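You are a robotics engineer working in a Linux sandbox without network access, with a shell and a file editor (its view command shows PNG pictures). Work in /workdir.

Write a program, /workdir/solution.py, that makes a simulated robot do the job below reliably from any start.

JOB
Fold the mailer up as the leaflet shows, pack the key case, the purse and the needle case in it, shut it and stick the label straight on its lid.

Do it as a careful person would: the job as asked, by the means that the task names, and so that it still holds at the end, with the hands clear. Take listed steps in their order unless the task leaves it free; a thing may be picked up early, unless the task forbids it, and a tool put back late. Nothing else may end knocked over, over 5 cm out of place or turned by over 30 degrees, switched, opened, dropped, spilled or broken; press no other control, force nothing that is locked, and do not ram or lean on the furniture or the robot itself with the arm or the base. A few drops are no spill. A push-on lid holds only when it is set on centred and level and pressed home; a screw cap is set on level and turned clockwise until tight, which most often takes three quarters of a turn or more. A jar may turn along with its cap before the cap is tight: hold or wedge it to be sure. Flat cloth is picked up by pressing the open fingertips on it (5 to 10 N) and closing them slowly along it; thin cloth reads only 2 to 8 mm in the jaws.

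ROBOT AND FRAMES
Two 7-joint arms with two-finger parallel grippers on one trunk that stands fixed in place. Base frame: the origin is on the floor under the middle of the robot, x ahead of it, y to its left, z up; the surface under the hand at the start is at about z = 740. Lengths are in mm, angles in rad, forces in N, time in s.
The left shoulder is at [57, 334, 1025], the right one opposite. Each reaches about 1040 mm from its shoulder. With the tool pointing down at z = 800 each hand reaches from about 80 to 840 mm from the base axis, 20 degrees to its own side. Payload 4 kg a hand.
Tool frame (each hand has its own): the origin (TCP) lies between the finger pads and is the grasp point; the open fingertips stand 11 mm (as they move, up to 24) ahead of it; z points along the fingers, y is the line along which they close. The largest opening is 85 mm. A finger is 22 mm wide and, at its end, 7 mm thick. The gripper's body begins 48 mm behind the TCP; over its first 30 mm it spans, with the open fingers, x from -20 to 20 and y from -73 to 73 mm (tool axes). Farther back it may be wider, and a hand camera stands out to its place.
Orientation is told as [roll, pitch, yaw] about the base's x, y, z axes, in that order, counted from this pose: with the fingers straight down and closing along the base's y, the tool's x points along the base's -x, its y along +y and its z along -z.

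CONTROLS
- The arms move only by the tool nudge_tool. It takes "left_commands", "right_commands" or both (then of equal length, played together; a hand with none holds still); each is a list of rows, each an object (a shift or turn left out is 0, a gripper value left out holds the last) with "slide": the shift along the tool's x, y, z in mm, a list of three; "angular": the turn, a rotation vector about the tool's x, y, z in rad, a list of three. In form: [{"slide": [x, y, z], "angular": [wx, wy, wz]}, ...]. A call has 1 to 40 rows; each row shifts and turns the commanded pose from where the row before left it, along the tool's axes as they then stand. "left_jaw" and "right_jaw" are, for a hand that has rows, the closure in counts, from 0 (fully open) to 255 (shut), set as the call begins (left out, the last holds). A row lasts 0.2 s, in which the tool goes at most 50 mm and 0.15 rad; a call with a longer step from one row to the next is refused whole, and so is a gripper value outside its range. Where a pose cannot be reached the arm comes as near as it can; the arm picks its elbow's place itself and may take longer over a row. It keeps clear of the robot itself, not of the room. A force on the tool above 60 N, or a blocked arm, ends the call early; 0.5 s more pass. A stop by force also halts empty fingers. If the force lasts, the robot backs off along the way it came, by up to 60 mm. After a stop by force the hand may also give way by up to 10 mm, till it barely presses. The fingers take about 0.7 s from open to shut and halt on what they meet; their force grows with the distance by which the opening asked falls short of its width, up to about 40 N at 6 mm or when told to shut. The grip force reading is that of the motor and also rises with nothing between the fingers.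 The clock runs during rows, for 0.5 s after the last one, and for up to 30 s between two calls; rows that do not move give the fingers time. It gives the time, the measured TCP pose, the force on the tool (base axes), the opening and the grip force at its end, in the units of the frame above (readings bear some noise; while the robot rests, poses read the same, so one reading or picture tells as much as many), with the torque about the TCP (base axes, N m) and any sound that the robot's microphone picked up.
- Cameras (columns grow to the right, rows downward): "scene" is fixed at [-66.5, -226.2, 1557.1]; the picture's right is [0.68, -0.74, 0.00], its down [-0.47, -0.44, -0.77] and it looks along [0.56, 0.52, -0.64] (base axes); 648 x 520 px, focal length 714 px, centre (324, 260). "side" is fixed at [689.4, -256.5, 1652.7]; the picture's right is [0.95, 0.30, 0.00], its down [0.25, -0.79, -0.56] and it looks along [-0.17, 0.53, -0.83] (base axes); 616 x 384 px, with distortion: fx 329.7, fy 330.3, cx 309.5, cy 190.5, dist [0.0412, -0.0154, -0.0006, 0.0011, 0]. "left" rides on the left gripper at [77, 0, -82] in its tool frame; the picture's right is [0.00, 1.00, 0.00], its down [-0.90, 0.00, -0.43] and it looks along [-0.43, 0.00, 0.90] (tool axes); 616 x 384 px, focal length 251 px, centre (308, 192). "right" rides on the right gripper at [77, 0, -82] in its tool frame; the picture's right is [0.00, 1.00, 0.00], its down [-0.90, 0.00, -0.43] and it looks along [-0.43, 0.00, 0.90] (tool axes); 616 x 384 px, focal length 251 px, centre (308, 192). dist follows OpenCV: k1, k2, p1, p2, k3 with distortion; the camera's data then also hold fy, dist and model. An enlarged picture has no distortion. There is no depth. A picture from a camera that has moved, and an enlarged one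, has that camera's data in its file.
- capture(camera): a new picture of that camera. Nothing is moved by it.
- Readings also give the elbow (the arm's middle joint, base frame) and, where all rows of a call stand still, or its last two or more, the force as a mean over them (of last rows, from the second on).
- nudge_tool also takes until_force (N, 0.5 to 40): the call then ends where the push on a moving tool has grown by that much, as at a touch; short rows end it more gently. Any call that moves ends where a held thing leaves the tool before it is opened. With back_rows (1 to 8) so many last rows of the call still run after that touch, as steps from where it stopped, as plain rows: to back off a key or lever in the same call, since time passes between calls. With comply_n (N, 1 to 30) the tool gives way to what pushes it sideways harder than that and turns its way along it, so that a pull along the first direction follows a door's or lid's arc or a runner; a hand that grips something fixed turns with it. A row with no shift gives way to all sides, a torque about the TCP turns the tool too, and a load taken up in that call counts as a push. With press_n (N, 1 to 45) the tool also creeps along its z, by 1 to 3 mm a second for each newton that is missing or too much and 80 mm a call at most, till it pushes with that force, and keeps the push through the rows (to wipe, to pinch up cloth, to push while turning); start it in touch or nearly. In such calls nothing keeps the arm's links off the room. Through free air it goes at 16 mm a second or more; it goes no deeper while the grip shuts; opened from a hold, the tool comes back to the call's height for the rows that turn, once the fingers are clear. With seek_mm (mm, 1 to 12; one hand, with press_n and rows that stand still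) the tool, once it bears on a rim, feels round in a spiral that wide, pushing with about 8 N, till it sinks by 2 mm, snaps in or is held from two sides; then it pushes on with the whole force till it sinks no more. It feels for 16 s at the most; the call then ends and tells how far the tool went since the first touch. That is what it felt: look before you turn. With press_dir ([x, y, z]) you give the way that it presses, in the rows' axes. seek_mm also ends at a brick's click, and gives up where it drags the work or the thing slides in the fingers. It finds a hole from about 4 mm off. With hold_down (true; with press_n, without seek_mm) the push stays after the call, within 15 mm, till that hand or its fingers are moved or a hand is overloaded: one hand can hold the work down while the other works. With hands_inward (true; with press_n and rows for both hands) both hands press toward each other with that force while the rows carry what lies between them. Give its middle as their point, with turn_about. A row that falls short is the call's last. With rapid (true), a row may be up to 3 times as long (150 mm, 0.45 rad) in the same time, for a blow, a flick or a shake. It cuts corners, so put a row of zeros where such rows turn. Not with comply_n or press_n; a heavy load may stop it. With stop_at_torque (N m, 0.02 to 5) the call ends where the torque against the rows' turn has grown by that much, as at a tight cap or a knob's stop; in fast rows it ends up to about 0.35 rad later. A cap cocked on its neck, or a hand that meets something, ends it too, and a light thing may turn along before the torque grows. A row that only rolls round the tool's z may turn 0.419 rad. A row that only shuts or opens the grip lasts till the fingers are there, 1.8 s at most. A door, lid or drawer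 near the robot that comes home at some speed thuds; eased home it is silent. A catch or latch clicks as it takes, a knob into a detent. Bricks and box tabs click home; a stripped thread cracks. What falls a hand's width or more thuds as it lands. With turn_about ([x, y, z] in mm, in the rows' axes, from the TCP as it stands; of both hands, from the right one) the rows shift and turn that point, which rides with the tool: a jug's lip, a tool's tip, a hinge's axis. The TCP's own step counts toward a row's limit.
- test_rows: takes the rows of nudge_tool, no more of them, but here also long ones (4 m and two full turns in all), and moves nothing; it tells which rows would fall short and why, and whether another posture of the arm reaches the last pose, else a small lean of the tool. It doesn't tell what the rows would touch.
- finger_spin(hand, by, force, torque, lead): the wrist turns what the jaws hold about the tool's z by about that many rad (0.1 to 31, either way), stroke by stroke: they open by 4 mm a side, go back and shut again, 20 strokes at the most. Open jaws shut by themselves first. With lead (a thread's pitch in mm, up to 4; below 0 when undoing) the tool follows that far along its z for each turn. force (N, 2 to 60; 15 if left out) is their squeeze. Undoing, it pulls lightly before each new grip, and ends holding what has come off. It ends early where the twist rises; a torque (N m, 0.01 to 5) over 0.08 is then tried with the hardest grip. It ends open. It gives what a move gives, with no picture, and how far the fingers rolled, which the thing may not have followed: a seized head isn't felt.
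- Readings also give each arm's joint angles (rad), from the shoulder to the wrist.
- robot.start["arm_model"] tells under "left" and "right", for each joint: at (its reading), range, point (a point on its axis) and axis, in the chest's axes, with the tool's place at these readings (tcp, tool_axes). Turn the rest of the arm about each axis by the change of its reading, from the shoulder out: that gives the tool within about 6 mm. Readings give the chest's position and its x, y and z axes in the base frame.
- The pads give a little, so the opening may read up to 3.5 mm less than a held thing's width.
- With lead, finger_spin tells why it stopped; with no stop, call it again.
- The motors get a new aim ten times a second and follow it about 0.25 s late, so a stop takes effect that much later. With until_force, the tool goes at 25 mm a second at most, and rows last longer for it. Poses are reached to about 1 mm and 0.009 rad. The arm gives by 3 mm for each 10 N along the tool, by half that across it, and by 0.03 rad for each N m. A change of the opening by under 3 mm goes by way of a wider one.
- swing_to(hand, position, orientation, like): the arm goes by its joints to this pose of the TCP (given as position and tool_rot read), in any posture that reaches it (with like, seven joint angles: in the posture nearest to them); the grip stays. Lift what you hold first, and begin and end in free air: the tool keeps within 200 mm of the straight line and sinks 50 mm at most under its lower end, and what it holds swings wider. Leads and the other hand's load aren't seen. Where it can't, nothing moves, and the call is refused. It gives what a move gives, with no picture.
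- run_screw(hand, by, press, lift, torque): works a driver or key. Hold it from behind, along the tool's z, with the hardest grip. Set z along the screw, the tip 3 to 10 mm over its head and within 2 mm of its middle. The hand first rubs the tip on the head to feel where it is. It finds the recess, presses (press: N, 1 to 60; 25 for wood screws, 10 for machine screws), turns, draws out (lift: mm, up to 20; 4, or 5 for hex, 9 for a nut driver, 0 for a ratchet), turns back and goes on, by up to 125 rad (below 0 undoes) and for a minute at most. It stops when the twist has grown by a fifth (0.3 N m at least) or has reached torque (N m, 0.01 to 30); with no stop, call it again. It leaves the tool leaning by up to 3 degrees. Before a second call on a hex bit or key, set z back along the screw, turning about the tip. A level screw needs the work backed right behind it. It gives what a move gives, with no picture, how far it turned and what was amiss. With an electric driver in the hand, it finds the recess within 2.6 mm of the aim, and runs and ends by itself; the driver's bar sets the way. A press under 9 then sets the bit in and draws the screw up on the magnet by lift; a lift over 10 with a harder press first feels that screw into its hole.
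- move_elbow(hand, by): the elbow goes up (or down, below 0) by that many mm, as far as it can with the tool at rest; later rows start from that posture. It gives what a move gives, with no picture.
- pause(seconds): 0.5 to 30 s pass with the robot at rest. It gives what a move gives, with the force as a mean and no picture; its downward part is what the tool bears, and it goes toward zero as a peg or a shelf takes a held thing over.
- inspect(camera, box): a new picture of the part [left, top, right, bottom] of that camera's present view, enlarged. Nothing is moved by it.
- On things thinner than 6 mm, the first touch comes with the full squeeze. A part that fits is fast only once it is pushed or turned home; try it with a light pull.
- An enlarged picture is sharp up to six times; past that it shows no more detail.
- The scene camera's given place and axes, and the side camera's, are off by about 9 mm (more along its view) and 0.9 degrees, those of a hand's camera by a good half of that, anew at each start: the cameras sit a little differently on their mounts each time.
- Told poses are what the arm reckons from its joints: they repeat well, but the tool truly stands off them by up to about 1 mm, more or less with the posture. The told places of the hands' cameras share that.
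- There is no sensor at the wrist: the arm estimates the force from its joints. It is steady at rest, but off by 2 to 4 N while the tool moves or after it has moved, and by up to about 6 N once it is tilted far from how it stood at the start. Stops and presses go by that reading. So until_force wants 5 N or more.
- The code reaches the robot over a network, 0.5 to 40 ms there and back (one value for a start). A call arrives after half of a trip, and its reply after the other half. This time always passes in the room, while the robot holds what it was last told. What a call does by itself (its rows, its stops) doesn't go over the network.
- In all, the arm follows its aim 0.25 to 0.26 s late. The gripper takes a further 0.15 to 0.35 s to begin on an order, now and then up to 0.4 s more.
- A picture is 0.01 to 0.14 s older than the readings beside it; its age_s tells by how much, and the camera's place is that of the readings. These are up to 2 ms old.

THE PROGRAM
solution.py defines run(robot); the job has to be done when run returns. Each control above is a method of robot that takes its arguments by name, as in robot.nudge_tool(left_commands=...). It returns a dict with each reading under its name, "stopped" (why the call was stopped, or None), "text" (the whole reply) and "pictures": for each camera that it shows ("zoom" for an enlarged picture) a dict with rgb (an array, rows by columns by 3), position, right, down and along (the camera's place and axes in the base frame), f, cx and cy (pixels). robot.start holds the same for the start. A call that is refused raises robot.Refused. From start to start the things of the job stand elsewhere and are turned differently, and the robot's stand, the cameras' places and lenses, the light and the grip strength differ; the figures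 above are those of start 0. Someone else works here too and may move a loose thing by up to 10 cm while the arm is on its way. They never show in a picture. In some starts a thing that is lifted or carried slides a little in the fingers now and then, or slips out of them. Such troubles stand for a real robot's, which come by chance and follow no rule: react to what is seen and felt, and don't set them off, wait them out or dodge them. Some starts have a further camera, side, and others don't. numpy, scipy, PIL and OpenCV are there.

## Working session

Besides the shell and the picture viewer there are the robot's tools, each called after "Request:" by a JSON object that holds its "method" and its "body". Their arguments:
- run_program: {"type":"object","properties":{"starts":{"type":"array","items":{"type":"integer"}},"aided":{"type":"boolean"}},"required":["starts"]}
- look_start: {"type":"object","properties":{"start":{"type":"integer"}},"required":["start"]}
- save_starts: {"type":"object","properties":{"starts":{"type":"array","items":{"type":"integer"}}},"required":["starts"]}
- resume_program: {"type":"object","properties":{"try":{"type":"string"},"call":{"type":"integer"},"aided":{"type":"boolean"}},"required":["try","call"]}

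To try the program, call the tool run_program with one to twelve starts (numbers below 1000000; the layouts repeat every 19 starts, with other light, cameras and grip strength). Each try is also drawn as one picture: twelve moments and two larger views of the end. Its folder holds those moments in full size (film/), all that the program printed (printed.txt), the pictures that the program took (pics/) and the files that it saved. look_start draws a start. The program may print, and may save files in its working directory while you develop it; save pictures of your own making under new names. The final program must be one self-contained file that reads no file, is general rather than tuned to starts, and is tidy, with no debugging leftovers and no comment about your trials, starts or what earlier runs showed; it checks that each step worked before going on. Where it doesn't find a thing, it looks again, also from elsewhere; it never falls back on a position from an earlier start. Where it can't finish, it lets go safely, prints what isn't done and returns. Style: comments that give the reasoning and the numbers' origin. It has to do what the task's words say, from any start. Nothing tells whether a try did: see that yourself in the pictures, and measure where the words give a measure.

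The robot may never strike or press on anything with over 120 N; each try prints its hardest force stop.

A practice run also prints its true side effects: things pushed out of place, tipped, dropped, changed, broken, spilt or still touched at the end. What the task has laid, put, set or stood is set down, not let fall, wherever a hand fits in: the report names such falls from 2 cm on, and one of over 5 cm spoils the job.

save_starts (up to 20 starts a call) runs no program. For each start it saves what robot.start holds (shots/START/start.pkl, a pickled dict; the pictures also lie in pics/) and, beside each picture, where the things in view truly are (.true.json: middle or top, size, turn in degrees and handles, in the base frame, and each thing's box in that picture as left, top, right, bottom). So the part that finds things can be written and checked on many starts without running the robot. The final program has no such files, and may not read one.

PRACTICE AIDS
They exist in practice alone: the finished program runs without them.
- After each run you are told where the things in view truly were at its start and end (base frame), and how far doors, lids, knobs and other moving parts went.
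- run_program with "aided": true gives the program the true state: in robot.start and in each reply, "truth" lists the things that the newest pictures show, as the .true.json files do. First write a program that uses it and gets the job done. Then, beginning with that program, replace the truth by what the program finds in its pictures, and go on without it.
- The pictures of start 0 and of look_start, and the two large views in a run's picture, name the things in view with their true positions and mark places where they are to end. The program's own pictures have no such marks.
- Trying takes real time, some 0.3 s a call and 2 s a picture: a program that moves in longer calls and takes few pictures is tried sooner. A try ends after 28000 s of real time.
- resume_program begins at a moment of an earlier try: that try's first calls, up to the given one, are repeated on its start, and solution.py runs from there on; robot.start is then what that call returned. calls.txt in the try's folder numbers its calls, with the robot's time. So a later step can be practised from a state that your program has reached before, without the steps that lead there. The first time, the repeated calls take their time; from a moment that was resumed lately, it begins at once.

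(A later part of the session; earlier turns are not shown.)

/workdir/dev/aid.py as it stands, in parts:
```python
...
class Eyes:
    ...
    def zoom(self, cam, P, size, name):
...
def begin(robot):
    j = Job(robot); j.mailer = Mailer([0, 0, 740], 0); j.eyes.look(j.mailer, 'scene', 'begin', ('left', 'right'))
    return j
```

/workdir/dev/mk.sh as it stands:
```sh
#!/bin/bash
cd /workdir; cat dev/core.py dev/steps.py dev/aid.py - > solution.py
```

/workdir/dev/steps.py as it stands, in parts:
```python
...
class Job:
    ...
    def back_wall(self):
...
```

```bash
cd /workdir; cat dev/core.py
```

```text
import re

import cv2
import numpy as np
from scipy.spatial.transform import Rotation

HANDS = ('left', 'right')
TIP = 24.0            # the shut fingertips stand this far ahead of the TCP
CARD = 3.0            # thickness of the board; its creases lie at half of that


class Failed(Exception):
    """A step that could not be done."""


def sind(a):
    return np.sin(np.radians(a))


def cosd(a):
    return np.cos(np.radians(a))


def vec(*a):
    return np.array(a, float)


def unit(v):
    return np.asarray(v, float) / np.linalg.norm(v)


def wrap(a, period=360.0):
    return (a + period / 2) % period - period / 2


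def turn(rotvec):
    return cv2.Rodrigues(np.asarray(rotvec, float))[0]


def turn_z(a):
    return turn([0, 0, np.radians(a)])


# A pose is six numbers: where the shut fingertips are (x, y, z), how many degrees the hand
# leans from upright toward x and toward y, and the bearing of the tool's x (the camera's side).
# Poses are blended number by number, so the wrist always turns the way that is meant.

def axes_of(pose):
    return turn(np.radians([-pose[4], pose[3], 0])) @ turn_z(pose[5]) @ np.diag([1., -1, -1])


def tcp_of(pose):
    return pose[:3] - TIP * axes_of(pose)[:, 2]


def pose_from(tcp, axes, near_spin):
    up = -axes[:, 2]
    lean = up[:2] / max(np.hypot(*up[:2]), 1e-9) * np.degrees(np.arccos(np.clip(up[2], -1, 1)))
    x = turn(np.radians([lean[1], -lean[0], 0])) @ axes[:, 0]
    spin = near_spin + wrap(np.degrees(np.arctan2(x[1], x[0])) - near_spin)
    return np.r_[tcp + TIP * axes[:, 2], lean, spin]


def raised(pose, dz):
    return pose + vec(0, 0, dz, 0, 0, 0)


# Corners of the shut fingers' end, from the tip, in tool axes: the pads and their backing.
TIP_CORNERS = np.array([[sx * x, sy * y, z] for x, y, z in ((11, 6.3, 0), (7, 12.5, -6.5))
                        for sx in (-1, 1) for sy in (-1, 1)])


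def touching(point, normal, hold, pads_only=False):
    """The pose in which the fingers' foremost corner along `normal` lies at `point`.

    `hold` is (lean, lean, spin). Across the normal, level, the fingers stay centred on the point.
    """
    corners = (TIP_CORNERS[:4] if pads_only else TIP_CORNERS) @ axes_of(np.r_[0, 0, 0, hold]).T
    depth = corners @ unit(normal)
    weight = np.exp((depth - depth.max()) / 0.5)
    offset = weight @ corners / weight.sum()
    offset += unit(normal) * (depth.max() - offset @ unit(normal))
    across = np.cross(normal, [0, 0, 1])
    if np.linalg.norm(across) > 1e-3:
        offset -= unit(across) * (offset @ unit(across))
    else:
        offset[:2] = 0
    return np.r_[point - offset, hold]


class Arms:
    """Both arms: turns lists of poses into the rows of nudge_tool."""

    def __init__(self, robot):
        self.robot = robot
        self.reading = robot.start
        self.aim = {hand: self.pose(hand, 90.0) for hand in HANDS}

    def note(self, reply):
        if 'left_position' in reply:
            self.reading = reply
        return reply

    def pose(self, hand, near_spin=None):
        axes = Rotation.from_euler('xyz', self.reading[hand + '_tool_rot']).as_matrix() @ np.diag([-1., 1, -1])
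        return pose_from(np.array(self.reading[hand + '_position'], float), axes,
                         self.aim[hand][5] if near_spin is None else near_spin)

    def force(self, hand):
        return np.array(self.reading[hand + '_contact_force'], float)

    def width(self, hand):
        return self.reading[hand + '_grip_width']

    def rows(self, paths, speed, spin_rate):
        """Rows for hands that pass their n-th poses together, and the pose that each row heads for."""
        at = {hand: self.aim[hand] for hand in paths}
        rows, legs = {hand: [] for hand in paths}, []
        for leg in range(max(map(len, paths.values()))):
            goal = {hand: path[min(leg, len(path) - 1)] for hand, path in paths.items()}
            seconds = max(max(np.linalg.norm(tcp_of(goal[h]) - tcp_of(at[h])) / speed,
                              (np.hypot(*(goal[h] - at[h])[3:5]) + abs(goal[h][5] - at[h][5])) / spin_rate)
                          for h in paths)
            count = max(1, int(np.ceil(seconds / 0.2 - 1e-6)))     # a row lasts 0.2 s
            for hand in paths:
                steps = np.linspace(at[hand], goal[hand], count + 1)
                for a, b in zip(steps, steps[1:]):
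                    axes = axes_of(a)
                    rows[hand].append({'slide': (axes.T @ (tcp_of(b) - tcp_of(a))).tolist(),
                                       'angular': Rotation.from_matrix(axes.T @ axes_of(b)).as_rotvec().tolist()})
            at, legs = goal, legs + [leg] * count
        return rows, legs

    def move(self, paths, speed=200.0, spin_rate=40.0, jaws=None, wait=0, loaded=False, **options):
        """Moves hands along {hand: [poses]}; jaws is {hand: opening in mm}.

        The arm is soft, so under load (`loaded`) the aim, not the reading, is where the next
        move starts from. Returns why the move was stopped, or None.
        """
        paths = {hand: [np.asarray(p, float) for p in path] for hand, path in paths.items()}
        for hand, opening in (jaws or {}).items():
            options[hand + '_jaw'] = int(np.clip(round((85.3 - opening) / 0.336), 0, 255)) if opening else 255
        while True:
            rows, legs = self.rows(paths, speed, spin_rate)
            for hand in rows:
                rows[hand] += [{'slide': [0, 0, 0]}] * wait
            for first in range(0, len(legs) + wait, 40):
                reply = self.note(self.robot.nudge_tool(
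                    **{hand + '_commands': r[first:first + 40] for hand, r in rows.items()}, **options))
                stopped = reply['stopped'] or ('out of reach' if 'short by' in reply['text'] else None)
                if stopped:
                    print('   STOP', stopped[:110])
                    break
            for hand, path in paths.items():
                self.aim[hand] = path[-1]
                now = self.pose(hand)
                adrift = np.linalg.norm(now[:3] - path[-1][:3]) > 1.5 or np.abs(now[3:] - path[-1][3:]).max() > 0.8
                if stopped or 'press_n' in options or (adrift and not loaded):
                    self.aim[hand] = now
            if not (stopped and 'left the tool' in stopped):
                return stopped
            # Card that merely lay against both fingers counts as held; carry on from that row.
            row = re.search(r'row (\d+)', stopped)
            leg = legs[min(first + int(row[1]) - 1, len(legs) - 1)] if row else legs[-1]
            paths = {hand: path[min(leg, len(path) - 1):] for hand, path in paths.items()}

    def go(self, paths, **options):
        """A move that has to get through."""
        stopped = self.move(paths, **options)
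        if stopped:
            raise Failed('a move was stopped: ' + stopped[:90])

    def press(self, hand, newtons, direction=(0, 0, -1), path=None, wait=3, **options):
        way = axes_of(self.aim[hand]).T @ unit(direction)
        return self.move({hand: path or [self.aim[hand]]}, wait=wait, press_n=newtons,
                         press_dir=way.tolist(), **options)


# The blank, as measured flat: u to the right and v toward the lid, from the middle of the bottom.
# Each panel: the panel it hangs on, a point of its crease, the way it points, its outline.

def both_sides(points):
    return points + [(-u, v) for u, v in points[::-1]]


PANELS = {
    'bottom': (None, None, None, both_sides([(98.2, -61.4), (98.2, 61.4)])),
    'front': ('bottom', (0, -61.4), (0, -1), both_sides(
        [(0.1, -119.5), (7.8, -122.7), (11, -130.5), (95, -130.5), (95, -61.4)])),
    'back': ('bottom', (0, 61.4), (0, 1), both_sides([(95, 61.4), (95, 130.2)])),
    'lid': ('back', (0, 130.2), (0, 1), both_sides([(87, 130.2), (87, 249.6)])),
    'flap': ('lid', (0, 249.6), (0, 1), both_sides(
        [(82.5, 249.6), (82.5, 289), (79.5, 300), (71.5, 308.5), (60, 311.5)])),
}
EAR = [(95, 65), (148.5, 65), (152.5, 69), (152.5, 113.5), (127.5, 127), (95, 128.3)]
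SIDE_PANELS = {
    'outer': ('bottom', 98.2, [(98.2, -63.5), (167.3, -63.5), (167.3, 63.5), (98.2, 63.5)]),
    'top': ('outer', 167.3, [(167.3, -59.5), (174.1, -59.5), (174.1, 59.5), (167.3, 59.5)]),
    'inner': ('top', 174.1, [(174.1, -59.5), (242, -56.5), (242, -44), (245, -44), (245, -22), (242, -22),
                             (242, 22), (245, 22), (245, 44), (242, 44), (242, 56.5), (174.1, 59.5)]),
    'front ear': ('front', 95, [(u, -v) for u, v in EAR[::-1]]),
    'back ear': ('back', 95, EAR),
    'wing': ('lid', 87, [(87, 132), (103, 136), (125, 151), (140, 167), (149, 184), (149, 224), (87, 246)]),
}
SIDE = {'left': -1, 'right': 1}
for _side, _s in SIDE.items():
    for _name, (_parent, _u, _outline) in SIDE_PANELS.items():
        PANELS[f'{_side} {_name}'] = (_parent if _parent in PANELS else f'{_side} {_parent}', (_s * _u, 0), (_s, 0),
                                      [(_s * u, v) for u, v in _outline][::_s])


def panel_frames(angles):
    """For each panel, the turn and shift that take its flat outline to its folded place."""
    frames = {'bottom': (np.eye(3), vec(0, 0, CARD / 2))}
    for name, (parent, point, way, _) in PANELS.items():
        if parent:
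            fold = turn(np.radians(angles.get(name, 0.0)) * vec(way[1], -way[0], 0))
            axes, shift = frames[parent]
            point = vec(*point, 0)
            frames[name] = axes @ fold, shift + axes @ (point - fold @ point)
    return frames


class Mailer:
    """Where the mailer is believed to lie and how far each crease is folded, in degrees."""

    def __init__(self, centre, yaw):
        self.centre, self.yaw = np.array(centre, float), yaw
        self.angles = {name: 0.0 for name in PANELS if name != 'bottom'}

    def way(self, direction):
        return turn_z(self.yaw) @ np.asarray(direction, float)

    def out(self, pose):
        """A pose in the mailer's frame, given in the robot's."""
        pose = np.asarray(pose, float)
        return np.r_[self.centre + self.way(pose[:3]), self.way([*pose[3:5], 0])[:2], pose[5] + self.yaw]

    def into(self, pose):
        back = turn_z(-self.yaw)
        return np.r_[back @ (pose[:3] - self.centre), (back @ [*pose[3:5], 0])[:2], pose[5] - self.yaw]
```

```bash
cd /workdir; cat dev/steps.py; cat dev/aid.py; cat dev/chk.py
```

```text
def crease_moment(angle):
    return min(angle, 12 + 0.47 * (angle - 12))


def crease_angle(moment, rest=0.0):
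    return max(rest + moment, 12 + (moment - 12) / 0.47)


def rest_after(angle):
    return max(0.0, 0.53 * (angle - 12))


def on_panel(angles, name, u, v, face=-1):
    axes, shift = panel_frames(angles)[name]
    return axes @ vec(u, v, face * CARD / 2) + shift, axes[:, 2]


HOLD_B = (30, -12, 7, 38, -18, 270)
OTHER = {'left': 'right', 'right': 'left'}
FRONT = {'left': 258.0, 'right': 270.0}


class Job:
    def __init__(self, robot):
        self.arms = Arms(robot)
        self.eyes = Eyes(robot, self.arms)
        self.mailer = None
        self.holder = None

    def go(self, hand, path, opening=None, free=False, **options):
        jaws = None if opening is None else {hand: opening}
        (self.arms.move if free else self.arms.go)({hand: [self.mailer.out(p) for p in path]}, jaws=jaws, **options)
        self.follow_holder()

    def where(self, hand):
        return self.mailer.into(self.arms.pose(hand))

    def follow_holder(self):
        if self.holder:
            hand, was = self.holder
            now = self.arms.pose(hand)[:2]
            self.mailer.centre[:2] += now - was
            self.holder = hand, now

    def hold(self, hand, pose, opening=0, newtons=32):
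        pose = np.asarray(pose, float)
        self.go(hand, [raised(pose, 130), raised(pose, 5)], opening)
        self.arms.press(hand, newtons, hold_down=True)
        self.holder = hand, self.arms.pose(hand)[:2]

    def let_go(self):
        hand, _ = self.holder
        self.holder = None
        self.arms.aim[hand] = self.arms.pose(hand)
        here = self.where(hand)
        self.go(hand, [raised(here, 25)], speed=60, wait=1)
        self.go(hand, [raised(here, 130)])

    def drag(self, centre, yaw):
        m = self.mailer
        pose = vec(0, 0, -8, 0, 0, 90)
        self.go('left', [raised(pose, 130), raised(pose, 6)], 85)
        self.arms.press('left', 12)
        start = m.into(self.arms.aim['left'])
        self.arms.press('left', 12, path=[Mailer([*centre, 740], yaw).out(start)], speed=60, spin_rate=15)
        self.arms.go({'left': [raised(self.arms.aim['left'], 130)]})
        self.eyes.look(m, 'left', 'dragged')

    def prise(self, hand, edge, inward, hold, height=42):
        m, arms = self.mailer, self.arms
        edge, inward = vec(*edge, 0), vec(*inward, 0)
        at = lambda out, z: touching(edge - out * inward + vec(0, 0, z), inward, hold, True)
        self.go(hand, [at(6, 15), at(6, 3), at(6, -1), at(0.5, -1)], speed=60, wait=1, loaded=True)
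        arms.press(hand, 10, m.way(inward), wait=2)
        start = arms.aim[hand]
        rise = np.cumsum([1.2] * 10 + [2] * int((height - 12) / 2))
        arms.press(hand, 10, m.way(inward), [raised(start, z) for z in rise], wait=0)
        self.follow_holder()
        print(self.where(hand).round(1))
        self.go(hand, [at(12, height - 10)], speed=60)

    def overfold(self, name, e, u, hold, top=146):
        m = self.mailer

        def push(a):
            if a <= 90:
                p, _ = on_panel({name: a}, name, u, e * 130.3)
                return touching(vec(p[0], p[1] - e * 3, max(2, p[2] - 20 + a / 12)), (0, -e, 0), hold(a))
            return touching(*on_panel({name: a}, name, u, e * (61.4 + 57)), hold(a))
        a0 = m.angles[name]
        first = push(a0) + vec(0, e * 14, 0, 0, 0, 0)
        yield first
        self.go('left', [push(a) for a in np.r_[np.arange(a0, top - 3, 6), top]], speed=50, loaded=True)
        self.arms.note(self.arms.robot.pause(seconds=8))
        self.eyes.look(m, 'left', 'over', ('right',))
        self.go('left', [push(a) for a in (120, 100, 85, 70, 60)], speed=100)

    def front_wall(self):
        m, arms = self.mailer, self.arms
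        hold = (0, 0, 90)
        self.hold('right', (0, 28, 7, 40, 0, 90))
        self.go('left', [(-25, -150, 130, *hold)], 0)
        self.eyes.look(m, 'left', 'held')
        self.prise('left', (-25, -130.5), (0, 1), hold)
        self.eyes.look(m, 'left', 'lifted')
        for first in self.overfold('front', -1, -25, lambda a: hold):
            self.go('left', [first])
        self.go('left', [raised(self.where('left'), 100)])
        self.eyes.look(m, 'left', 'front done')
        self.let_go()

    def back_wall(self):
        m, arms = self.mailer, self.arms
        look = lambda t: self.eyes.look(m, 'left', t, ('right',))
        self.hold('right', HOLD_B)
        u = 0
        self.go('left', [(-200, 100, 150, 0, 0, 90), (u, 200, 100, 0, 0, 90), (u, 325, 30, 0, -5, 90)], 0)
        look('held')
        self.prise('left', (u, 311.5), (0, -1), (0, -5, 90), 46)
        look('prised')
        self.go('left', [(u, 290, 70, 0, 0, 90), (u, 275, 70, 0, 0, 180)], 85)
        f0 = m.angles['flap'] + m.angles['lid'] * 3

        def hooked(f, lead):
            z = max(6, 62 * sind(f) - 14)
            return (u, 249.6 + 62 * cosd(f) + 1.5 * sind(f) - lead - 42.5, z - 11, 0, 0, 180)
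        self.go('left', [raised(vec(*hooked(f0, -8)), 30), hooked(f0, -8), hooked(f0, 4)], speed=50, loaded=True)
        self.go('left', [hooked(f, 4) for f in np.arange(f0, 66, 5)], speed=25, loaded=True)
        look('hooked')
        grip = vec(u, 250, 38, 0, 0, 180)
        arms.move({'left': [m.out(grip)]}, speed=45, jaws={'left': 0}, wait=4, loaded=True)
        print(arms.width('left'))
        look('pinched')
        pull = lambda a: vec(u, 61.4 + 189 * cosd(a), 38 + 189 * sind(a), 0, -max(0, a - 90) / 2, 180)
        for part in ((0, 10, 20, 30), (40, 50, 60), (70, 80, 90), (100, 110, 120)):
            self.go('left', [pull(a) for a in part], speed=80, loaded=True)
            look('pull %d' % part[-1])
        arms.note(arms.robot.pause(seconds=6))
        self.go('left', [pull(a) for a in (110, 100, 90, 80, 72)], speed=120, loaded=True)
        self.go('left', [pull(72)], 85, wait=3)
        self.go('left', [raised(pull(72), 50), (-220, 130, 270, 0, 0, 150), (-220, 130, 100, 0, 20, 90)])
        look('pulled')
        self.let_go()
        self.hold('right', (200, 10, -8, 25, 0, 180), 85)
        look('held')
        for first in self.overfold('back', 1, 30, lambda a: (0, np.interp(a, (60, 130), (28, 8)), 90)):
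            self.go('left', [first + vec(-250, 25, 0, 0, 0, 0), first + vec(0, 25, 0, 0, 0, 0), first], 0)
        here = self.where('left')
        self.go('left', [here + vec(0, 25, 0, 0, 0, 0), here + vec(-250, 25, 30, 0, 0, 0)])
        look('back done')
        self.let_go()

    def ear(self, side, end, top=142):
        m, s, e = self.mailer, SIDE[side], (-1 if end == 'front' else 1)
        name = f'{side} {end} ear'

        def push(b):
            f = np.clip((b - 30) / 70, 0, 1)
            hold = (s * (48 - 15 * f), -10 - 10 * f, FRONT[side]) if end == 'back' else (s * 48, 0, FRONT[side])
            return touching(*on_panel({end: m.angles[end], name: b}, name, s * (95 + 44), e * (61.4 + 28)), hold)
        b0 = m.angles[name]
        first = push(b0 - 15)
        self.go(side, [first + vec(s * 70, 0, 30, 0, 0, 0), first], 0)
        for part in np.array_split(np.r_[np.arange(b0, top, 10), top], 3):
            self.go(side, [push(b) for b in part], speed=50, loaded=True)
            self.eyes.look(m, side, f'want {b:.0f}' if 0 else f'want {part[-1]:.0f}')
        self.go(side, [push(b) for b in (125, 105, 85, 65)] + [push(65) + vec(s * 70, 0, 50, 0, 0, 0)], speed=100)
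        self.eyes.look(m, side, name)


from PIL import Image
import time
np.set_printoptions(precision=1, suppress=True, linewidth=170)
TRUE = {n: 'mailer ' + {'front': 'front wall', 'back': 'back wall', 'flap': 'tuck flap'}.get(n, n.replace('outer', 'outer wall').replace('inner', 'inner wall').replace('top', 'wall top').replace('wing', 'lid wing')) for n in PANELS}


class Eyes:
    def __init__(self, robot, arms):
        self.robot, self.arms, self.T, self.n, self.t0 = robot, arms, {}, 0, time.time()
        self.take(robot.start)
        self.shown = {}

    def take(self, r):
        t = r.get('truth') or []
        for x in (t['things'] if isinstance(t, dict) else t):
            self.T[x['name']] = x

    def look(self, m, cam, tag='', more=()):
        for c in (cam, *more):
            r = self.robot.capture(camera=c); self.take(r)
        t = self.T['mailer']
        was = m.centre[:2].copy()
        m.centre[:2] = t['centre'][:2]; m.yaw = t['yaw']
        for n in m.angles:
            if TRUE[n] in self.T: m.angles[n] = self.T[TRUE[n]]['now']
        ch = {n: a for n, a in m.angles.items() if abs(a - self.shown.get(n, 0)) > 1.2}
        self.shown.update(ch)
        w = [h for h in HANDS if h == cam] or ['left']
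        print('%-11s t%.0f c%s y%d%s' % (tag, self.arms.reading['t'], m.centre[:2].astype(int), m.yaw, ' tilt%d' % t['tilt'] if t['tilt'] else ''), 'p', m.into(self.arms.pose(w[0]))[:3].round().astype(int), 'F', (turn_z(-m.yaw) @ self.arms.force(w[0])).round().astype(int),
              ' '.join('%s=%.0f' % (''.join(w[0] for w in n.split()) if ' ' in n else n, a) for n, a in ch.items()), *[x for x in self.arms.reading['text'].split('\n') if 'click' in x or 'thud' in x or 'crack' in x])

    def zoom(self, cam, P, size, name):
        if not hasattr(self, cam) or cam in HANDS: setattr(self, cam, self.robot.capture(camera=cam)['pictures'][cam])
        c = getattr(self, cam); d = np.array(P) - c['position']; z = d @ c['along']
        x, y = c['cx'] + c['f'] * (d @ c['right']) / z, c['cy'] + c['f'] * (d @ c['down']) / z
        w = c['f'] * size / z / 2; H, W = c['rgb'].shape[:2]; h = w * H / W
        r = self.robot.inspect(camera=cam, box=[int(v) for v in (max(0, x - w), max(0, y - h), min(W, x + w), min(H, y + h))]); self.take(r)
        Image.fromarray(r['pictures']['zoom']['rgb']).save(name + '.png')


def begin(robot):
    j = Job(robot); j.mailer = Mailer([0, 0, 740], 0); j.eyes.look(j.mailer, 'scene', 'begin', ('left', 'right'))
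    return j
import sys; sys.path[:0]=['/workdir/dev','/workdir']
import numpy as np, pickle, kin, cv2
from core import *
ST=pickle.load(open('/workdir/shots/12/start.pkl','rb'))
def _samples():
    S={}
    for n,p in PANELS.items():
        q=np.array(p[3],np.float32); pts=[]
        for a,b in zip(q,np.roll(q,-1,0)): pts+=list(np.linspace(a,b,int(np.linalg.norm(b-a)/3)+2))
        lo,hi=q.min(0),q.max(0)
        pts+=[(u,v) for u in np.arange(lo[0],hi[0],5) for v in np.arange(lo[1],hi[1],5) if cv2.pointPolygonTest(q,(float(u),float(v)),False)>0]
        S[n]=np.c_[np.array(pts),np.zeros(len(pts))]
    return S
S=_samples()
PART=['pad','backing','link1','link2','knuckle']*2+['palm','cyl','backbox','camera','cambar','vision','wrist']
def clear(pose,w,ang,skip=()):
    "per panel: clearance and hand part; the pads and backing are left out for panels in skip"
    F=panel_frames(ang); R=axes_of(pose); p=tcp_of(pose); out={}; B=kin.hand_boxes(w)
    for n,(A,t) in F.items():
        L=(S[n]@A.T+t-p)@R; best=(1e9,'')
        if np.linalg.norm(L-[0,0,-80],axis=1).min()>200: continue
        for (c,h,Q),nm in zip(B,PART):
            if n in skip and nm in('pad','backing'): continue
            e=np.abs((L-c)@Q)-h; d=(np.linalg.norm(np.maximum(e,0),axis=1)+np.minimum(e.max(1),0)).min()-1.5
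            best=min(best,(d,nm))
        out[n]=best
    z=[((p+(c+(kin._G*h)@Q.T)@R.T)[:,2].min(),nm) for (c,h,Q),nm in zip(B,PART) if nm not in('pad','backing')]; out['table']=min(z)
    return out
def check(tag,hand,seq,other=None,skip=(),oskip=('bottom',),places=((400,260),(470,260),(440,200),(440,330)),lim=8,w=0,ow=0):
    "seq: list of (pose, angles[, width[, other pose]]) in the mailer frame"
    worst={}; dense=[]
    seq=[(np.array(s[0],float),s[1],s[2] if len(s)>2 else w,np.array(s[3],float) if len(s)>3 else other) for s in seq]
    for i,(a,b) in enumerate(zip(seq,seq[1:]+seq[-1:])):
        n=max(1,int(max(np.linalg.norm(a[0][:3]-b[0][:3])/12,np.abs(a[0][3:]-b[0][3:]).max()/8)))
        for f in np.arange(n)/n:
            dense.append((i+f,a[0]+f*(b[0]-a[0]),{k:a[1].get(k,0)*(1-f)+f*b[1].get(k,0) for k in PANELS},a[2]*(1-f)+f*b[2],None if a[3] is None else a[3]+f*(b[3]-a[3])))
    def note(k,d,nm,i):
        if d<worst.get(k,(1e9,))[0]: worst[k]=(round(d),nm,round(i,1))
    for i,pose,ang,ww,o in dense:
        for n,(d,nm) in clear(pose,ww,ang,skip).items(): note(n,d,nm,i)
        if o is not None:
            for n,(d,nm) in clear(o,ow,ang,oskip).items(): note('O:'+n,d,nm,i)
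            note('hands',min(kin.hand_dist(tcp_of(pose)+kin.hand_pts(ww)@axes_of(pose).T,tcp_of(o),axes_of(o),ow),kin.hand_dist(tcp_of(o)+kin.hand_pts(ow)@axes_of(o).T,tcp_of(pose),axes_of(pose),ww))-10,'',i)
    msg=' '.join('%s:%d(%s@%s)'%(k,*v) for k,v in worst.items() if v[0]<lim)
    for c in places:
        m=Mailer([*c,740],-90)
        for h,ps in ((hand,[(d[0],d[1]) for d in dense]),([x for x in HANDS if x!=hand][0],[(d[0],d[4]) for d in dense[::4] if d[4] is not None])):
            if not ps: continue
            arm=kin.Arm(ST['arm_model'][h],np.array(ST['chest position'])); s=pose_from(*arm.fk(arm.q)[:2],90)
            mid=np.r_[450,330 if h=='left' else 100,950,0,0,90]; bad=[]
            for q in list(np.linspace(s,mid,8))+list(np.linspace(mid,m.out(ps[0][1]),14)): arm.q=arm.ik(tcp_of(q),axes_of(q))[0]
            for i,q in ps:
                q=m.out(q); arm.q,e,g=arm.ik(tcp_of(q),axes_of(q))
                if e>1.5 or g>.01: bad.append((round(i,1),e,[j+1 for j in range(7) if min(arm.q[j]-arm.lim[j,0],arm.lim[j,1]-arm.q[j])<1e-3]))
            if bad: msg+=' | REACH %s %s @%s..%s %.0fmm J%s'%(h,c,bad[0][0],bad[-1][0],max(b[1] for b in bad),max(bad,key=lambda b:b[1])[2])
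    print(tag,'->',msg or 'ok')
```

```bash
cd /workdir; cat dev/kin.py; ls runs; cat solution.py | tail -20; ls runs/021*/ ; cat runs/021*/printed.txt | tail -40
```

```text
import numpy as np,pickle,json,glob
from scipy.spatial.transform import Rotation as Rot
R0=np.diag([-1.,1,-1])
def rv(w):
    t=np.linalg.norm(w)
    if t<1e-12: return np.eye(3)
    k=w/t; K=np.array([[0,-k[2],k[1]],[k[2],0,-k[0]],[-k[1],k[0],0]]); return np.eye(3)+np.sin(t)*K+(1-np.cos(t))*K@K
class Arm:
    def __init__(s,m,chest):
        s.q0=np.array(m['at']); s.pt=np.array(m['point'])+chest; s.ax=np.array(m['axis']); s.ax/=np.linalg.norm(s.ax,axis=1)[:,None]
        s.tcp=np.array(m['tcp'])+chest; s.R=Rot.from_matrix(np.array(m['tool_axes']).T).as_matrix(); s.lim=np.array(m['range']); s.q=s.q0.copy()
    def fk(s,q):
        R=np.eye(3); t=np.zeros(3); P=[];A=[]
        for i in range(7):
            p=R@s.pt[i]+t; a=R@s.ax[i]; P.append(p);A.append(a)
            Q=rv(a*(q[i]-s.q0[i])); R=Q@R; t=Q@(t-p)+p
        return R@s.tcp+t,R@s.R,np.array(P),np.array(A)
    def ik(s,p,R,q=None,it=30):
        q=(s.q if q is None else q).copy()
        for k in range(it):
            x,Q,P,A=s.fk(q); e=np.r_[(p-x)/300,Rot.from_matrix(R@Q.T).as_rotvec()]
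            if np.abs(e).max()<2e-4 and k>2: break
            J=np.vstack([np.cross(A,x-P).T/300,A.T]); free=np.ones(7)
            for _ in range(3):
                Jf=J*free; Ji=Jf.T@np.linalg.inv(Jf@Jf.T+1e-4*np.eye(6)); n=np.zeros(7); n[2]=-.1*q[2] if k<3 else 0
                dq=Ji@e+(np.eye(7)-Ji@Jf)@(n*free); dq*=min(1,.3/np.abs(dq).max().clip(1e-9))
                bad=((q+dq<s.lim[:,0])&(q<=s.lim[:,0]+1e-6))|((q+dq>s.lim[:,1])&(q>=s.lim[:,1]-1e-6))
                if not (bad&(free>0)).any(): break
                free[bad]=0
            q=np.clip(q+dq*free,s.lim[:,0],s.lim[:,1])
        x,Q,P,A=s.fk(q); return q,np.linalg.norm(p-x),Rot.from_matrix(R@Q.T).magnitude()
def hand_boxes(w):
    "centre, half size, rotation in the tool frame for opening w"
    I=np.eye(3); y=w/2+5.5; s=(y-13.2+12.4)/66.6; tip=24-66.6*(1-np.sqrt(1-min(((w/2-1.5+13.2-0)/66.6),.99)**2))*0
    tip=24-13*(w/85)**2.2; B=[]
    for g in(-1,1):
        B.append(([0,g*(w/2+3.2),tip-18.5],[11,3.2,18.5],I)); B.append(([0,g*(w/2+9.5),tip-24],[7,3.2,17.5],I))
        def link(a,b,hx,hy):
            a=np.array([0,g*a[0],a[1]]);b=np.array([0,g*b[0],b[1]]); z=b-a; L=np.linalg.norm(z); z=z/L; x=np.array([1.,0,0]); B.append(((a+b)/2,[hx,hy,L/2+hy*.8],np.stack([x,np.cross(z,x),z],1)))
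        f=w/85
        link((w/2+6,tip-44),(w/2+25,tip-51),13,6.5)
        link((w/2+25,tip-51),(54+8*f,-64-24*f),14,6.5)
        link((w/2+6+4,tip-44-14*(1-f)-8*f),(13,-77),19.5,5.5)
    B+=[([0,0,-78],[12,40,28],I),([0,0,-140],[36,36,36],I),([-42.5,0,-103],[11.5,17,19],I),([81,0,-100],[13,14,13],rv(np.array([0,-.44,0]))),([54,0,-120],[20,6,5],rv(np.array([0,-.44,0]))),([56,0,-153],[22,45,13],I),([0,0,-245],[42,42,70],I)]
    return [(np.array(c,float),np.array(h,float),R) for c,h,R in B]
_G=np.array([[a,b,c] for a in(-1,0,1) for b in(-1,0,1) for c in(-1,-.5,0,.5,1)])
def hand_pts(w): return np.vstack([c+(_G*h)@R.T for c,h,R in hand_boxes(w)])
def hand_dist(P,p,R,w):
    L=(P-p)@R; d=1e9
    for c,h,Q in hand_boxes(w): d=min(d,np.linalg.norm(np.maximum(np.abs((L-c)@Q)-h,0),axis=1).min())
    return d
class Refused(Exception): pass
class Fake:
    "kinematics only"
    Refused=Refused
    def __init__(s,n):
        s.start=pickle.load(open(f'/workdir/shots/{n}/start.pkl','rb')); T={}
        for f in glob.glob(f'/workdir/shots/{n}/pics/*.true.json'):
            for t in json.load(open(f))['things']: T[t['name']]=t
        s.start['truth']=list(T.values()); s.H=('left','right'); s.t=0; s.n=0
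        s.arm={h:Arm(s.start['arm_model'][h],np.array(s.start['chest position'])) for h in s.H}
        s.cmd={h:s.arm[h].fk(s.arm[h].q)[:2] for h in s.H}; s.w={h:85. for h in s.H}
    def reply(s):
        r={'stopped':None,'text':'','t':s.t,'truth':s.start['truth'],'pictures':dict(s.start['pictures'],zoom=s.start['pictures']['scene'])}
        for h in s.H:
            p,R=s.cmd[h]; r.update({h+'_position':list(p),h+'_tool_rot':list(Rot.from_matrix(R@R0.T).as_euler('xyz')),h+'_contact_force':[0,0,0],h+'_grip_width':s.w[h],h+'_joint angles':list(s.arm[h].q),h+'_wrist_torque':[0,0,0],h+'_grasp_force':0})
        return r
    def nudge_tool(s,**k):
        s.n+=1; bad={}; dm=1e9
        for h in s.H:
            if h+'_jaw' in k and h+'_commands' in k: s.w[h]=max(0,85.3-.336*k[h+'_jaw'])
        N=len(k.get('left_commands') or k.get('right_commands'))
        for i in range(N):
            for h in s.H:
                if h+'_commands' not in k: continue
                r=k[h+'_commands'][i]; p,R=s.cmd[h]; p=p+R@np.array(r.get('slide',[0,0,0.])); R=R@rv(np.array(r.get('angular',[0,0,0.]),float)); s.cmd[h]=p,R
                a=s.arm[h]; a.q,e,g=a.ik(p,R)
                if (e>2 or g>.02) and h not in bad: bad[h]=(i,round(e),round(g,2),np.round(a.q,2))
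            p,R=s.cmd['left']; dm=min(dm,hand_dist(p+hand_pts(s.w['left'])@R.T,*s.cmd['right'],s.w['right']))
        if bad: print('!! call',s.n,'short',bad)
        if dm<20: print('!! call',s.n,'hands %.0f mm apart'%dm)
        s.t+=.2*N+.5; return s.reply()
    def pause(s,seconds): s.t+=seconds; return s.reply()
    def capture(s,camera): return s.reply()
    def inspect(s,camera,box): return s.reply()
002_start2
003_start12
004_start12
005_start12
006_start12
007_start12
008_start12
009_start12
010_start12
011_start12
012_start12
013_start12
014_start12
015_start12
016_start12
017_start12
018_start12
019_start12
020_start12
021_start12
        return touching(*on_panel({'back': a}, 'back', u, 61.4 + 57), hold)
    a0=22
    j.go('left',[push(a0)+vec(0,15,0,0,0,0),push(a0)],speed=50,loaded=True)
    for part in ((28,34,40,46),(52,58,64,70,80),(90,100,110),(120,130,140,147)):
        j.go('left',[push(a) for a in part],speed=50,loaded=True); look('want %d'%part[-1])
    robot.pause(seconds=8)
    j.go('left',[push(a) for a in (120,100,85,70,55)]+[(u,130,130,*hold),(-220,120,170,*hold)],speed=100); look('free')
    j.eyes.zoom('scene',m.centre+[0,0,60],500,'a')
    # side hook
    hk=(-45,0,90)
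    def hook(l,hold=hk,back=None):
        return touching(*on_panel({'back':back or m.angles['back'],'lid':l},'flap',-66,285,1)[:1],-on_panel({'back':back or m.angles['back'],'lid':l},'flap',-66,285,1)[1],hold)
    l0=m.angles['lid']; b=m.angles['back']
    f=hook(l0+8)
    j.go('left',[(-220,f[1],150,*hk),f+vec(-60,0,0,0,0,0),f])
    j.go('left',[hook(l,back=b) for l in np.arange(l0,30,-10)]); look('open 30')
    j.go('left',[hook(l,(-45+(30-l),0,90),back=b) for l in (20,10,0)]); look('open 0')
    for l in (0,-15,-30,-45):
        j.go('left',[hook(x,(-15,-10,90),back=b) for x in np.arange(min(l+45,40),l-1,-5)],speed=120); robot.pause(seconds=5); look('rev %d'%l)
        j.go('left',[hook(x,(-15,-10,90),back=b) for x in np.arange(l,l+66,10)],speed=120); look('free')
a.png
calls.txt
film
film.png
pics
printed.txt
solution.py
begin       t314 c[446 262] y-89 p [-219  123   98] F [-2  2  0] lw=-9 rfe=-13 rw=-9
behind      t321 c[446 262] y-89 p [ 29 169  60] F [0 3 0] back=22 lid=88
want 46     t325 c[445 262] y-88 p [ 31 119  32] F [1 4 0] back=45 ro=-2 ri=1
want 80     t327 c[445 262] y-88 p [30 83 53] F [ 1  3 -1] back=80 ro=-3 rt=1
want 110    t328 c[444 262] y-88 p [29 57 54] F [-1  5  0] front=70 back=108 lid=72
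want 147    t330 c[443 262] y-88 p [29 32 38] F [0 9 9] front=45 back=138 lid=40 lbe=-3 ro=-0 rt=-1 rfe=-4 rbe=-3
free        t344 c[443 262] y-88 p [-219  121  169] F [1 2 1] back=91 lid=68 lbe=-1 rfe=-9 rbe=-1
open 30     t350 c[443 263] y-88 p [-66 -47 175] F [-4  4  0] lid=65 lfe=-9
open 0      t352 c[443 263] y-88 p [-66  47 225] F [-1  1  2] back=52 lid=53
rev 0       t355 c[443 263] y-88 p [-66  45 223] F [1 2 1] 
free        t364 c[443 263] y-88 p [-66 -82 134] F [0 0 1] front=64
rev -15     t367 c[443 263] y-88 p [-67  86 220] F [-1  2  2] back=45 lid=49
free        t376 c[443 263] y-88 p [-67 -58 166] F [0 2 3] lid=66
rev -30     t379 c[444 263] y-88 p [-65 123 205] F [0 0 1] lid=46
free        t388 c[444 263] y-88 p [-66 -30 198] F [0 3 3] lid=65
rev -45     t391 c[444 263] y-88 p [-66 156 182] F [0 2 0] lid=46
free        t400 c[444 263] y-88 p [-65   7 216] F [0 2 2] lid=62
```

View /workdir/start0/pics/000_scene.png

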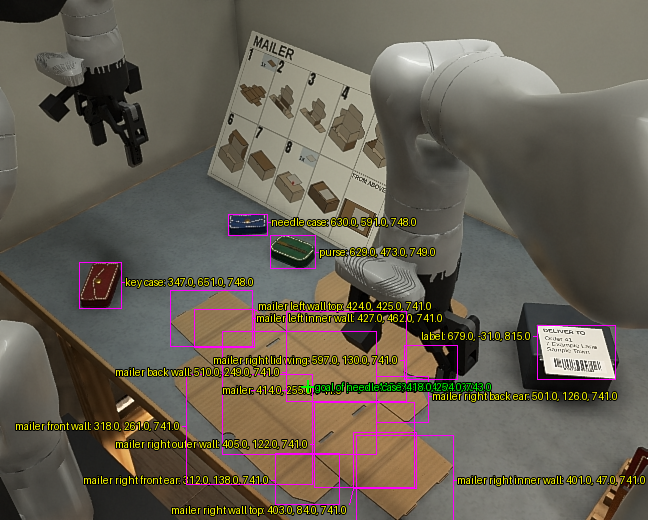

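```bash
cd /workdir; sed -i 's/^HOLD_B = .*/HOLD_B = (50, -20, 7, 45, -12, 270)/; s/(100, 110, 120)):/(100, 108, 116)):/; s/for a in (110, 100, 90, 80, 72)/for a in (108, 100, 90, 80, 72)/' dev/steps.py
dev/mk.sh <<'EOF'
def run(robot):
    j=begin(robot)
    j.back_wall()
    j.eyes.zoom('scene',j.mailer.centre+[0,0,60],500,'a')
EOF
tail -5 runs/019_start12/calls.txt
```

```text
146 259.2 s nudge_tool
147 259.3 s capture
148 260.7 s nudge_tool
149 261.8 s nudge_tool
150 263.1 s nudge_tool
```

Request:
{"method": "resume_program", "body": {"try": "019_start12", "call": 102, "aided": true}}

```text
start 12: the program crashed; ended at 277 s after 47 calls; force stops 0; side effects: or box right inner is still touched; or needles is still touched; picture: runs/022_start12/film.png
truly, at the start (base frame, mm): mailer middle [516.0, 251.0, 741.0], turned -89.0 degrees; key case middle [454.0, 633.0, 748.0], turned 70.0 degrees; mailer inside top [520.0, 251.0, 743.0], turned -89.0 degrees; purse middle [682.0, 603.0, 749.0], turned 159.0 degrees; needle case middle [645.0, 478.0, 748.0], turned 106.0 degrees; label middle [651.0, 0.0, 815.0], turned -75.0 degrees; mailer right front ear middle [425.0, 126.0, 741.0], turned to -0.0 degrees (shut 90.0, open 0.0); mailer left inner wall middle [511.0, 459.0, 741.0], turned to 0.0 degrees (shut 90.0, open 0.0); mailer right wall top middle [521.0, 80.0, 741.0], turned to 0.0 degrees (shut 90.0, open 0.0); mailer right inner wall middle [521.0, 43.0, 741.0], turned to 0.0 degrees (shut 90.0, open 0.0); mailer right outer wall middle [520.0, 118.0, 741.0], turned to 0.0 degrees (shut 90.0, open 0.0); mailer left wall top middle [512.0, 421.0, 741.0], turned to 0.0 degrees (shut 90.0, open 0.0); mailer front wall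 middle [421.0, 248.0, 741.0], turned to 0.0 degrees (shut 90.0, open 0.0); mailer left outer wall middle [513.0, 384.0, 741.0], turned to 0.0 degrees (shut 90.0, open 0.0); mailer left front ear middle [419.0, 371.0, 741.0], turned to -0.0 degrees (shut 90.0, open 0.0); mailer left back ear middle [608.0, 375.0, 741.0], turned to 0.0 degrees (shut 90.0, open 0.0)
truly, at the end (base frame, mm): mailer middle [455.0, 262.0, 742.0], turned -91.0 degrees; key case middle [454.0, 633.0, 748.0], turned 70.0 degrees; mailer inside top [459.0, 262.0, 743.0], turned -91.0 degrees; purse middle [682.0, 603.0, 749.0], turned 159.0 degrees; needle case middle [646.0, 490.0, 748.0], turned 106.0 degrees; label middle [651.0, 0.0, 815.0], turned -75.0 degrees; mailer right inner wall middle [452.0, 54.0, 741.0], turned to 0.3 degrees (shut 90.0, open 0.0); mailer right wall top middle [453.0, 91.0, 741.0], turned to -0.2 degrees (shut 90.0, open 0.0); mailer right outer wall middle [453.0, 129.0, 741.0], turned to -0.0 degrees (shut 90.0, open 0.0); mailer left lid wing middle [648.0, 372.0, 742.0], turned to 0.2 degrees (shut 90.0, open 0.0); mailer right front ear middle [385.0, 141.0, 774.0], turned to -12.6 degrees (shut 90.0, open 0.0); mailer right back ear middle [548.0, 138.0, 742.0], turned to 0.2 degrees (shut 90.0, open 0.0); mailer left back ear middle [552.0, 383.0, 742.0], turned to 0.2 degrees (shut 90.0, open 0.0); mailer left inner wall middle [458.0, 470.0, 742.0], turned to -0.0 degrees (shut 90.0, open 0.0); mailer left wall top middle [458.0, 433.0, 742.0], turned to -0.0 degrees (shut 90.0, open 0.0); mailer right lid wing middle [645.0, 146.0, 742.0], turned to 0.3 degrees (shut 90.0, open 0.0)
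truly, parts that move: mailer right front ear turns from 90 (shut) to 0 (open) degrees: -0 at the start, -27.9 to -0 on the way, -12.6 at the end; mailer left inner wall turns from 90 (shut) to 0 (open) degrees: 0 at the start, 0 to 0 on the way, -0 at the end; mailer right wall top turns from 90 (shut) to 0 (open) degrees: 0 at the start, -0.2 to 0 on the way, -0.2 at the end; mailer right inner wall turns from 90 (shut) to 0 (open) degrees: 0 at the start, -0.1 to 0.3 on the way, 0.3 at the end; mailer right outer wall turns from 90 (shut) to 0 (open) degrees: 0 at the start, 0 to 0.1 on the way, -0 at the end; mailer left wall top turns from 90 (shut) to 0 (open) degrees: 0 at the start, -0.1 to 0 on the way, -0 at the end; mailer front wall turns from 90 (shut) to 0 (open) degrees: 0 at the start, 0 to 147 on the way, 87.4 at the end; mailer left outer wall turns from 90 (shut) to 0 (open) degrees: 0 at the start, 0 to 0.1 on the way, 0 at the end
begin       t205 c[455 261] y-91 p [ -26 -111  137] F [1 2 0] front=87 lfe=-13 rfe=-13
held        t217 c[456 261] y-91 p [ -3 323  29] F [0 2 0] 
[  0.1 318.4  46.2  -0.2  -5.6  90. ]
prised      t228 c[455 262] y-91 p [  2 333  37] F [3 1 0] 
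hooked      t238 c[456 262] y-91 p [ -1 232  30] F [ 0  1 -1] 
0.0
pinched     t240 c[456 263] y-91 p [  1 249  38] F [1 0 1] 
pull 30     t243 c[456 263] y-91 p [  0 225 132] F [0 0 1] 
pull 60     t246 c[456 263] y-91 p [ -1 156 203] F [1 1 1] 
pull 90     t248 c[456 263] y-91 p [  0  61 227] F [1 2 1] 
pull 116    t251 c[456 263] y-91 p [ -1 -21 210] F [2 3 2] 
pulled      t267 c[456 263] y-91 p [-221  130  101] F [ 1  2 -3] 
held        t276 c[455 262] y-91 p [-222  130  101] F [-1  2 -1] 
   STOP out of reach
Traceback (most recent call last):
  File "solution.py", line 459, in run
    j.back_wall()
    ~~~~~~~~~~~^^
  File "solution.py", line 390, in back_wall
    self.go('left', [first + vec(-250, 25, 0, 0, 0, 0), first + vec(0, 25, 0, 0, 0, 0), first], 0)
    ~~~~~~~^^^^^^^^^^^^^^^^^^^^^^^^^^^^^^^^^^^^^^^^^^^^^^^^^^^^^^^^^^^^^^^^^^^^^^^^^^^^^^^^^^^^^^^
  File "solution.py", line 275, in go
    (self.arms.move if free else self.arms.go)({hand: [self.mailer.out(p) for p in path]}, jaws=jaws, **options)
    ~~~~~~~~~~~~~~~~~~~~~~~~~~~~~~~~~~~~~~~~~~^^^^^^^^^^^^^^^^^^^^^^^^^^^^^^^^^^^^^^^^^^^^^^^^^^^^^^^^^^^^^^^^^^
  File "solution.py", line 171, in go
    raise Failed('a move was stopped: ' + stopped[:90])
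<run_path>.Failed: a move was stopped: out of reach
```

View /workdir/runs/022_start12/film.png

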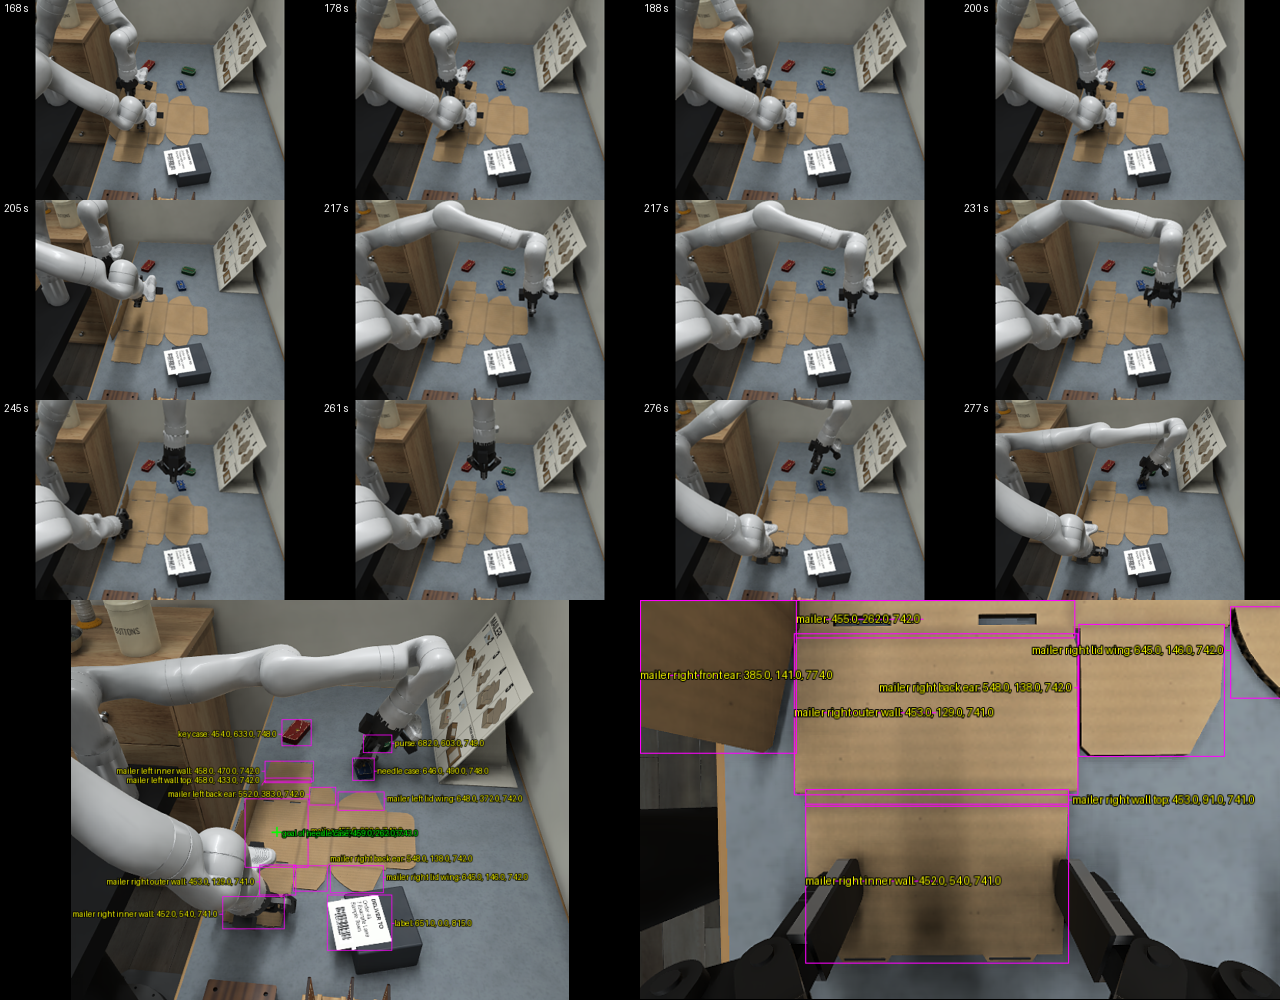

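```bash
cd /workdir; ls runs/022_start12/pics | tail -30; sed -n 100,125p runs/022_start12/calls.txt; cat dev/mont.py
```

```text
145_right.json
145_right.png
147_left.json
147_left.png
148_right.json
148_right.png
150_left.json
150_left.png
151_right.json
151_right.png
154_left.json
154_left.png
155_right.json
155_right.png
157_left.json
157_left.png
158_right.json
158_right.png
160_left.json
160_left.png
161_right.json
161_right.png
167_left.json
167_left.png
168_right.json
168_right.png
174_left.json
174_left.png
175_right.json
175_right.png
100 202.7 s nudge_tool
101 204.0 s nudge_tool
102 205.4 s nudge_tool
103 205.4 s capture
104 205.5 s capture
105 205.5 s capture
106 211.7 s nudge_tool
107 213.0 s nudge_tool
108 216.9 s nudge_tool
109 217.0 s capture
110 217.0 s capture
111 219.5 s nudge_tool
112 220.7 s nudge_tool
113 226.6 s nudge_tool
114 227.5 s nudge_tool
115 227.6 s capture
116 227.6 s capture
117 231.0 s nudge_tool
118 233.5 s nudge_tool
119 238.2 s nudge_tool
120 238.3 s capture
121 238.3 s capture
122 240.3 s nudge_tool
123 240.3 s capture
124 240.3 s capture
125 242.9 s nudge_tool
import sys
from PIL import Image
# mont.py out cols scale files...
out,cols,sc=sys.argv[1],int(sys.argv[2]),float(sys.argv[3]); ims=[Image.open(f).convert('RGB') for f in sys.argv[4:]]
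ims=[i.resize((int(i.width*sc),int(i.height*sc)),Image.LANCZOS) for i in ims]
w=max(i.width for i in ims); h=max(i.height for i in ims)
W=Image.new('RGB',(w*cols,h*((len(ims)+cols-1)//cols)))
for k,i in enumerate(ims): W.paste(i,((k%cols)*w,(k//cols)*h))
W.save(out)
```

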